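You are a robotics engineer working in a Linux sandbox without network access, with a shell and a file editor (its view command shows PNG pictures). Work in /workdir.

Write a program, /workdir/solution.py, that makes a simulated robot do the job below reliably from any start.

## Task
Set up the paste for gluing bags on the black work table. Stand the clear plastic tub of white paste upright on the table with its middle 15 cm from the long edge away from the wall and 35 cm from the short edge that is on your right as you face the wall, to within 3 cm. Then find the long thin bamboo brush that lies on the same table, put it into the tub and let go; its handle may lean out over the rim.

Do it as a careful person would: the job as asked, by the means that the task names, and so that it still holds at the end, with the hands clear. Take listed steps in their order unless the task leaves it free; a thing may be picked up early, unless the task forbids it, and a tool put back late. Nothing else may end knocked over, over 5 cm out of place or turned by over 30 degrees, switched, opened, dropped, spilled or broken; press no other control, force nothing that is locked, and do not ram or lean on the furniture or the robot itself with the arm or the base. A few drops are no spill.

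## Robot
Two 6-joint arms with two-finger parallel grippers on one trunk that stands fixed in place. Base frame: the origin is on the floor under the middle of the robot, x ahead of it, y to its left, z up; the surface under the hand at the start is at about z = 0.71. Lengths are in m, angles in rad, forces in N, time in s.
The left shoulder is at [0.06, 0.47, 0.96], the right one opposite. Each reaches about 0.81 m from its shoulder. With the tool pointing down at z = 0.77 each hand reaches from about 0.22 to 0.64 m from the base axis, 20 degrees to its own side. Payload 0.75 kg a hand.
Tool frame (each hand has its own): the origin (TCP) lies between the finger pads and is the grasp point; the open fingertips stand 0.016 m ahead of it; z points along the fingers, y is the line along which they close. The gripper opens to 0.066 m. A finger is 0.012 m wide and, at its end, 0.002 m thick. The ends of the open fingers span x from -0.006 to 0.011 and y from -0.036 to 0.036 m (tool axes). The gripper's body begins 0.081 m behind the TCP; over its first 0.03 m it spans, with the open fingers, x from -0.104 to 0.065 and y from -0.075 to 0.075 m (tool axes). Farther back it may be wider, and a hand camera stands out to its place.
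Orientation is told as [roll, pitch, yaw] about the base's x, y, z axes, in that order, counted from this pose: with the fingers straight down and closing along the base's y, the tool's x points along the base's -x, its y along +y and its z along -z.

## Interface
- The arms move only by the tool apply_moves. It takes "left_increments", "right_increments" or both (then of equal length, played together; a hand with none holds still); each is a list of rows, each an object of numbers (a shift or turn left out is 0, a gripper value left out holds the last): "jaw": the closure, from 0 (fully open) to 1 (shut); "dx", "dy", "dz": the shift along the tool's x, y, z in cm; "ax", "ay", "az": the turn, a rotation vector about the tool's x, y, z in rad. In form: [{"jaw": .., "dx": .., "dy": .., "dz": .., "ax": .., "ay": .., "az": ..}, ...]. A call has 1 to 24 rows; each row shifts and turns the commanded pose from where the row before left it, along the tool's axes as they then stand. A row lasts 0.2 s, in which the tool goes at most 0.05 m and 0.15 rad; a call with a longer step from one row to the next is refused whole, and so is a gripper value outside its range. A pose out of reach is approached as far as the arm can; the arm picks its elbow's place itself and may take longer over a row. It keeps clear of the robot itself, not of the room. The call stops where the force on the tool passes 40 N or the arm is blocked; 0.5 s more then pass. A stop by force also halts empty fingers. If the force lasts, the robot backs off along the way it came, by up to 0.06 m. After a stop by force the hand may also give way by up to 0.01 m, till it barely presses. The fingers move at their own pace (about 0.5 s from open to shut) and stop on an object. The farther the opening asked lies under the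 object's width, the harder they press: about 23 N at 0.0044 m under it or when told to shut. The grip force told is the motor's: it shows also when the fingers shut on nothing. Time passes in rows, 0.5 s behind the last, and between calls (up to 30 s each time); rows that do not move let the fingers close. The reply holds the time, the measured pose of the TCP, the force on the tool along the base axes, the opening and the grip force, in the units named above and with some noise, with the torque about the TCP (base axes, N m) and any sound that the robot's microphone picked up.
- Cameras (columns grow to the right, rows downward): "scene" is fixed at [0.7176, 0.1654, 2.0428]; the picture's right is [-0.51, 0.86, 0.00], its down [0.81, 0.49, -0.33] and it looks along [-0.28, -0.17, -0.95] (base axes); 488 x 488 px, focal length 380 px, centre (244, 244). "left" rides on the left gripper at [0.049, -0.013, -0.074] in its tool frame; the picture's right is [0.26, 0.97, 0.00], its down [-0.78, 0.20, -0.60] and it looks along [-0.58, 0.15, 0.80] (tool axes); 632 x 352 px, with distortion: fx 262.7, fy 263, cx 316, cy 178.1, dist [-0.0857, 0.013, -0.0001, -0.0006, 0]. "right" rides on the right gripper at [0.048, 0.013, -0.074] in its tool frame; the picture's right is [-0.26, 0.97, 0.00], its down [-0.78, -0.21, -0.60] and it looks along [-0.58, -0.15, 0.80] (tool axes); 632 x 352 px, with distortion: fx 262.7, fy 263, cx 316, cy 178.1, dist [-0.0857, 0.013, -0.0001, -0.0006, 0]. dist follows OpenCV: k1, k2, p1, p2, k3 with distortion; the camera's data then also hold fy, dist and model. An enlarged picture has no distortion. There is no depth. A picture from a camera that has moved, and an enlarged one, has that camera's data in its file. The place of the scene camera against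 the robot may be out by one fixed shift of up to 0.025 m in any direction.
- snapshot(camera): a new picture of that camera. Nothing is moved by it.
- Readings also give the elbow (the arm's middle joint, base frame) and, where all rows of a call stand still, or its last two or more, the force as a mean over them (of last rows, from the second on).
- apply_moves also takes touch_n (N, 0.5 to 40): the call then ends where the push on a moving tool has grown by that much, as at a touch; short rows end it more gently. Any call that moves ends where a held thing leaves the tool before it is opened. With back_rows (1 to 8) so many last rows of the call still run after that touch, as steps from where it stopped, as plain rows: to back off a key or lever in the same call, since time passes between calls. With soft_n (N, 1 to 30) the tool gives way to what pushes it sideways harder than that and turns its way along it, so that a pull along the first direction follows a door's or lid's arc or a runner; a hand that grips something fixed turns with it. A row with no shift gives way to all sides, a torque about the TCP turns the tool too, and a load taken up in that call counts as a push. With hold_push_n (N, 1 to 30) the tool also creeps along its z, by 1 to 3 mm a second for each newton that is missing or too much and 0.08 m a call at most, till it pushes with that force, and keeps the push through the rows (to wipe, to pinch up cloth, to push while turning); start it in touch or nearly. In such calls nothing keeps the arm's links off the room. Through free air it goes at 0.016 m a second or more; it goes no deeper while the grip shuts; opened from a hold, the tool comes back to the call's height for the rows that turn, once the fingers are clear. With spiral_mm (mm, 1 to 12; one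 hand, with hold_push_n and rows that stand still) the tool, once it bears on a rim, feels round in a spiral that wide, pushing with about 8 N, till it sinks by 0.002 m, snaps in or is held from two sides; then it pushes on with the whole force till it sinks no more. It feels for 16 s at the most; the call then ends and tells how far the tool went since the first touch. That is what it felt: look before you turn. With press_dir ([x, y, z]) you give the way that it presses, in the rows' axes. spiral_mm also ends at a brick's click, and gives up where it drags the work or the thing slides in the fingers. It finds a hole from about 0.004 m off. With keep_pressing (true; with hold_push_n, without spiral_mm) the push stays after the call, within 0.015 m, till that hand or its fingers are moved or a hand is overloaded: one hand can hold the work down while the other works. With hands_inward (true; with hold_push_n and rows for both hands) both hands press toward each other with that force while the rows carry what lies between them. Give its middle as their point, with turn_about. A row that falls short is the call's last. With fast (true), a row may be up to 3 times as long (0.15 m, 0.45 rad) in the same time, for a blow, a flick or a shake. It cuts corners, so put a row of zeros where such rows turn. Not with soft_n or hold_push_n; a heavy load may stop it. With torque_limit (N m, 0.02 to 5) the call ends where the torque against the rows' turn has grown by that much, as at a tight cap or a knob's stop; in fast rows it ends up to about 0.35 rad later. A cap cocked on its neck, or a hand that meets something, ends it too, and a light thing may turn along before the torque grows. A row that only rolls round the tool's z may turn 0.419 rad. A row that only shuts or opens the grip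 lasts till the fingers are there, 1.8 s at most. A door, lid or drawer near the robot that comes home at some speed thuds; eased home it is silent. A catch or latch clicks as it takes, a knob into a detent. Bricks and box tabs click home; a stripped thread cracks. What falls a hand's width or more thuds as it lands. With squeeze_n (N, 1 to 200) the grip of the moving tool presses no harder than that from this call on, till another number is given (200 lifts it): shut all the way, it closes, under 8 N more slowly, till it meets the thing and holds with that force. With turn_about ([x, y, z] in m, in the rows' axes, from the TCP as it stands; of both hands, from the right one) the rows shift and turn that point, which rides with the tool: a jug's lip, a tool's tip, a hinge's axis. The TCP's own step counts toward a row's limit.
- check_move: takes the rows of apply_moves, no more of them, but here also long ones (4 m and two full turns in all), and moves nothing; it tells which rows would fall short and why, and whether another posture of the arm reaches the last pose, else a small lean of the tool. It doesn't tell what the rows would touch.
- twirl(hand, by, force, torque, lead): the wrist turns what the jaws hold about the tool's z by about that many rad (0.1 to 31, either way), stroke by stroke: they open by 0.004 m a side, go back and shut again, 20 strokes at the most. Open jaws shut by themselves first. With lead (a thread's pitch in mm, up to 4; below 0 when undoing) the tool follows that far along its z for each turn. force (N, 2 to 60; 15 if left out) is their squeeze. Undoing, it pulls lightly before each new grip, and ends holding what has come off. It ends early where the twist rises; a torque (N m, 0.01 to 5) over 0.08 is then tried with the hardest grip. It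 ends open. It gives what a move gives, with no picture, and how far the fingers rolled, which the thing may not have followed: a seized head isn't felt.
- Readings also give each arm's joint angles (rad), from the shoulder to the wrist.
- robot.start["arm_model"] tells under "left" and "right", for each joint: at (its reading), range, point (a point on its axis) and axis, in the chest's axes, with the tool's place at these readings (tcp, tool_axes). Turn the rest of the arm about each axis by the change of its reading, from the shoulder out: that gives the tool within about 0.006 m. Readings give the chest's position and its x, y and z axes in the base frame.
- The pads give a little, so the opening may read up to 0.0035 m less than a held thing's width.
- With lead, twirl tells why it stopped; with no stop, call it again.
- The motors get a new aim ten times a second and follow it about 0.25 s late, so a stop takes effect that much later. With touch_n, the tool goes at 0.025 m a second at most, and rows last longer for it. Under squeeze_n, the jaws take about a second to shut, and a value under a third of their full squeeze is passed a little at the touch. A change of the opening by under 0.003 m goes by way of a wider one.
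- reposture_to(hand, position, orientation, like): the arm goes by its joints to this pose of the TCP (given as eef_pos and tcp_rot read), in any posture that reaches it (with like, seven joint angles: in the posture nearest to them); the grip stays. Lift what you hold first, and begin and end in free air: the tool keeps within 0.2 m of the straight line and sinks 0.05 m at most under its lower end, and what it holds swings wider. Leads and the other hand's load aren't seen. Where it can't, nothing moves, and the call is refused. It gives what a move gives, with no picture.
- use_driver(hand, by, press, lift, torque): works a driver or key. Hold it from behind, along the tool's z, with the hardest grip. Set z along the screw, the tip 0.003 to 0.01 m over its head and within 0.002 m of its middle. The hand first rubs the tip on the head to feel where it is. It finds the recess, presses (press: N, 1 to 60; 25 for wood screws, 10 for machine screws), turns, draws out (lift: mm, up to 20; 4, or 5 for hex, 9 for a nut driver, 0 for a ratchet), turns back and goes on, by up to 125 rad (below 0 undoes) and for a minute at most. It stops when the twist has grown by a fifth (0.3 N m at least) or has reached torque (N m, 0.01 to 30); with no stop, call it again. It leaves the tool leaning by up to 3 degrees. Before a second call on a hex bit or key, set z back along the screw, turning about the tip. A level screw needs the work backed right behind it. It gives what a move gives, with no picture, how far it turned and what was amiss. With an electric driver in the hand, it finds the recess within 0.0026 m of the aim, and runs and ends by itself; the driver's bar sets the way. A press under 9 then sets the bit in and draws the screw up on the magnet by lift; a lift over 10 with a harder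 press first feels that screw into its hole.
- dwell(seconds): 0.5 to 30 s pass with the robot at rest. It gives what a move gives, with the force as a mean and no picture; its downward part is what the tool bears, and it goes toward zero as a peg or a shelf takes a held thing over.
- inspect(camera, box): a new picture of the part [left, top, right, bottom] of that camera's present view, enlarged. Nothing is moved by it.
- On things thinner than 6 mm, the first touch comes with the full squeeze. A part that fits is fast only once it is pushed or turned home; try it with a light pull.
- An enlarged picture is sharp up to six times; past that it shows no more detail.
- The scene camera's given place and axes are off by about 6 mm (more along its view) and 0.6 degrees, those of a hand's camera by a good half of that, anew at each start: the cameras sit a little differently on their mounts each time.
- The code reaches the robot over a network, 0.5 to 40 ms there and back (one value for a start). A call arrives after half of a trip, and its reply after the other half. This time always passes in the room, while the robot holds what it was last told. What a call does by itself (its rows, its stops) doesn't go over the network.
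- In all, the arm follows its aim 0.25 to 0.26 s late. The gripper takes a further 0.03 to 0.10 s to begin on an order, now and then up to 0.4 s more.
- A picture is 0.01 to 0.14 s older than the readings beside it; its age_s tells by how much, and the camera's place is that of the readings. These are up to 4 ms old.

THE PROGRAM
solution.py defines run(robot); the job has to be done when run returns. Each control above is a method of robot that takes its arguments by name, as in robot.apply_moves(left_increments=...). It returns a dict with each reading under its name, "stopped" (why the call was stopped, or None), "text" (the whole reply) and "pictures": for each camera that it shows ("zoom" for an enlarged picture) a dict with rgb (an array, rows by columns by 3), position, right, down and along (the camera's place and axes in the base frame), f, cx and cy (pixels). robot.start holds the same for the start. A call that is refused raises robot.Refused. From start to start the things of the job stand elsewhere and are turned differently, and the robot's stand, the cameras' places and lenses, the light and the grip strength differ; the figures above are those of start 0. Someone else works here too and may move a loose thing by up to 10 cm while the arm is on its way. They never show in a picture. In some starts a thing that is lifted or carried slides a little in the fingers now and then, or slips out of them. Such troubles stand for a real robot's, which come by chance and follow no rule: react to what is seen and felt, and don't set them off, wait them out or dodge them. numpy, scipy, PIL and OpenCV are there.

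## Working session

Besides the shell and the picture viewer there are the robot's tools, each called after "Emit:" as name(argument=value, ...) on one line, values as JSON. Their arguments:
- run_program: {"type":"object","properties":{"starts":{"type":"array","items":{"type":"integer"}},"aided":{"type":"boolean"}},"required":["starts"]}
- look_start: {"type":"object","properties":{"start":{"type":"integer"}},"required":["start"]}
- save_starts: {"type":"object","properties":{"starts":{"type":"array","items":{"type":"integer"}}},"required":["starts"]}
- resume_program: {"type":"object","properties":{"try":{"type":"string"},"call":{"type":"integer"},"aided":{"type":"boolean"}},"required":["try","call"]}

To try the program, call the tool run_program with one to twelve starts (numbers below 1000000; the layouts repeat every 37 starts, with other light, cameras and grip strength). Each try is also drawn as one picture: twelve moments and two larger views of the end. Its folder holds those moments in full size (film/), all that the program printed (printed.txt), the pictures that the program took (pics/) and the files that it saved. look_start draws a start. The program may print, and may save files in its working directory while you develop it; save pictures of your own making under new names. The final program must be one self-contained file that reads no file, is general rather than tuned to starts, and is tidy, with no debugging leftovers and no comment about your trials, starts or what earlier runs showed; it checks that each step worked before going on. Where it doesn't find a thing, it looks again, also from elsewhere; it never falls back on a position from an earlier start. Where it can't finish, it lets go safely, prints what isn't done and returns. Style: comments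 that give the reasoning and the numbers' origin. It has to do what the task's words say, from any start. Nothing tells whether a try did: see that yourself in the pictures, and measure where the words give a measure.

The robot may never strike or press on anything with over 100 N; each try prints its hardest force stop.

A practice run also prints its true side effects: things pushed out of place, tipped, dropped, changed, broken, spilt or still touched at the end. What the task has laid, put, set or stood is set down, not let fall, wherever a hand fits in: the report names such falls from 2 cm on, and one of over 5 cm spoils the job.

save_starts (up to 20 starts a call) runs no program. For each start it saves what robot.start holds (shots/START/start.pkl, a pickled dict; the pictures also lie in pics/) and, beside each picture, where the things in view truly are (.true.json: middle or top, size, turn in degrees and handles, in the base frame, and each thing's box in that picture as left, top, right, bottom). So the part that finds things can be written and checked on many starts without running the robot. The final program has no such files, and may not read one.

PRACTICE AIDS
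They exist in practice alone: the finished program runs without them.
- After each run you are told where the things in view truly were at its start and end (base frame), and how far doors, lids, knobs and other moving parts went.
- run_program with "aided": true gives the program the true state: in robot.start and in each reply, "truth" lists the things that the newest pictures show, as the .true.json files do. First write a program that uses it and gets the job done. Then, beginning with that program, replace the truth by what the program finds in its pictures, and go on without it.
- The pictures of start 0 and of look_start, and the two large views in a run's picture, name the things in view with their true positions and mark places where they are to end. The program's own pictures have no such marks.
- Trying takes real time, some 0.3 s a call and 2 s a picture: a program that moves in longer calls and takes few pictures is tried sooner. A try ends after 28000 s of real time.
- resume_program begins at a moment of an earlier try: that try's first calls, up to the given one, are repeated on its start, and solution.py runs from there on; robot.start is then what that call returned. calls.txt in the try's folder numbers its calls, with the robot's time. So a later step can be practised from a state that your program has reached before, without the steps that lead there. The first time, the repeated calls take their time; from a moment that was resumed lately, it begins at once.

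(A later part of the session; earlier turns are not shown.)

View /workdir/runs/031_start500053/film.png

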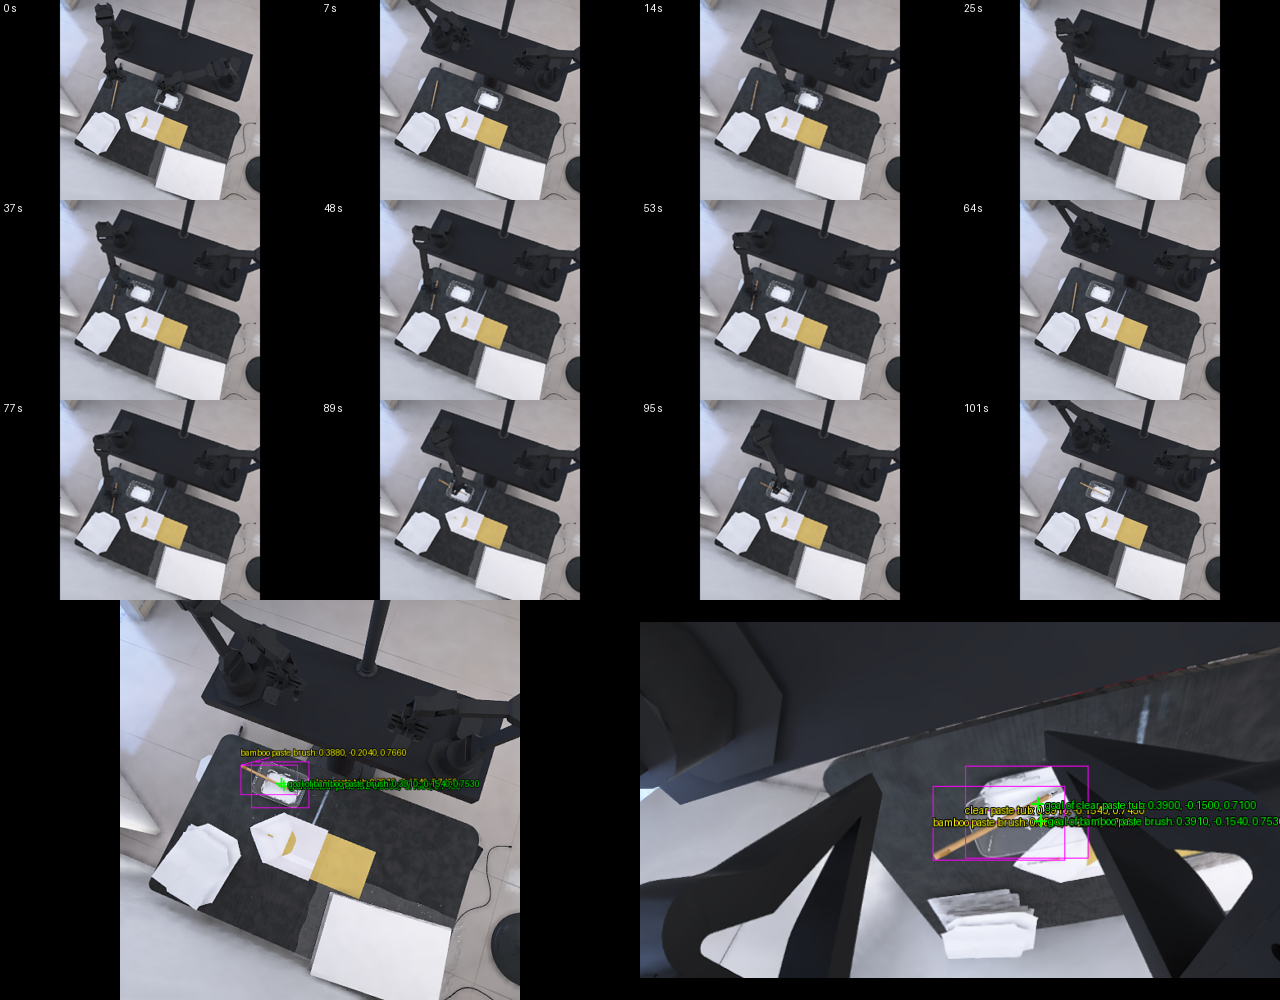

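```bash
cd /workdir && cut -c1-200 runs/031_start500053/calls.txt | sed -n 1,80p; cmp solution.py /tmp/solution_v3.py && echo "final file unchanged"
```

```text
1 2.1 s apply_moves
2 4.3 s apply_moves
3 4.3 s snapshot
4 6.6 s snapshot
5 7.3 s inspect
6 9.3 s inspect
7 9.4 s check_move
8 11.5 s apply_moves
9 11.5 s snapshot
10 13.8 s apply_moves
11 13.8 s snapshot
12 15.9 s apply_moves
13 16.6 s apply_moves
14 16.7 s snapshot
15 18.4 s apply_moves
16 19.3 s apply_moves
17 20.2 s apply_moves
18 21.0 s apply_moves
19 23.9 s apply_moves
20 24.8 s apply_moves
21 25.6 s apply_moves
22 26.3 s apply_moves
23 31.6 s apply_moves
24 35.8 s apply_moves
25 37.3 s apply_moves
26 39.2 s apply_moves
27 41.4 s apply_moves
28 41.4 s snapshot
29 42.0 s inspect
30 43.5 s inspect
31 43.6 s check_move
32 46.1 s apply_moves
33 46.1 s snapshot
34 48.4 s apply_moves
35 48.4 s snapshot
36 49.6 s apply_moves
37 50.4 s apply_moves
38 50.4 s snapshot
39 53.4 s apply_moves
40 54.3 s apply_moves
41 55.9 s apply_moves
42 57.2 s apply_moves
43 59.9 s apply_moves
44 61.5 s apply_moves
45 64.2 s apply_moves
46 64.2 s snapshot
47 64.8 s inspect
48 66.7 s inspect
49 66.8 s check_move
50 69.3 s apply_moves
51 69.3 s snapshot
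52 71.6 s apply_moves
53 71.6 s snapshot
54 72.8 s apply_moves
55 73.5 s apply_moves
56 73.6 s snapshot
57 76.5 s apply_moves
58 77.5 s apply_moves
59 79.0 s apply_moves
60 79.9 s apply_moves
61 82.3 s apply_moves
62 85.4 s apply_moves
63 86.3 s apply_moves
64 86.3 s snapshot
65 88.6 s apply_moves
66 88.6 s snapshot
67 89.9 s apply_moves
68 91.2 s apply_moves
69 92.0 s apply_moves
70 92.9 s apply_moves
71 94.6 s apply_moves
72 98.0 s apply_moves
73 98.0 s snapshot
74 98.8 s inspect
75 100.9 s inspect
final file unchanged
```

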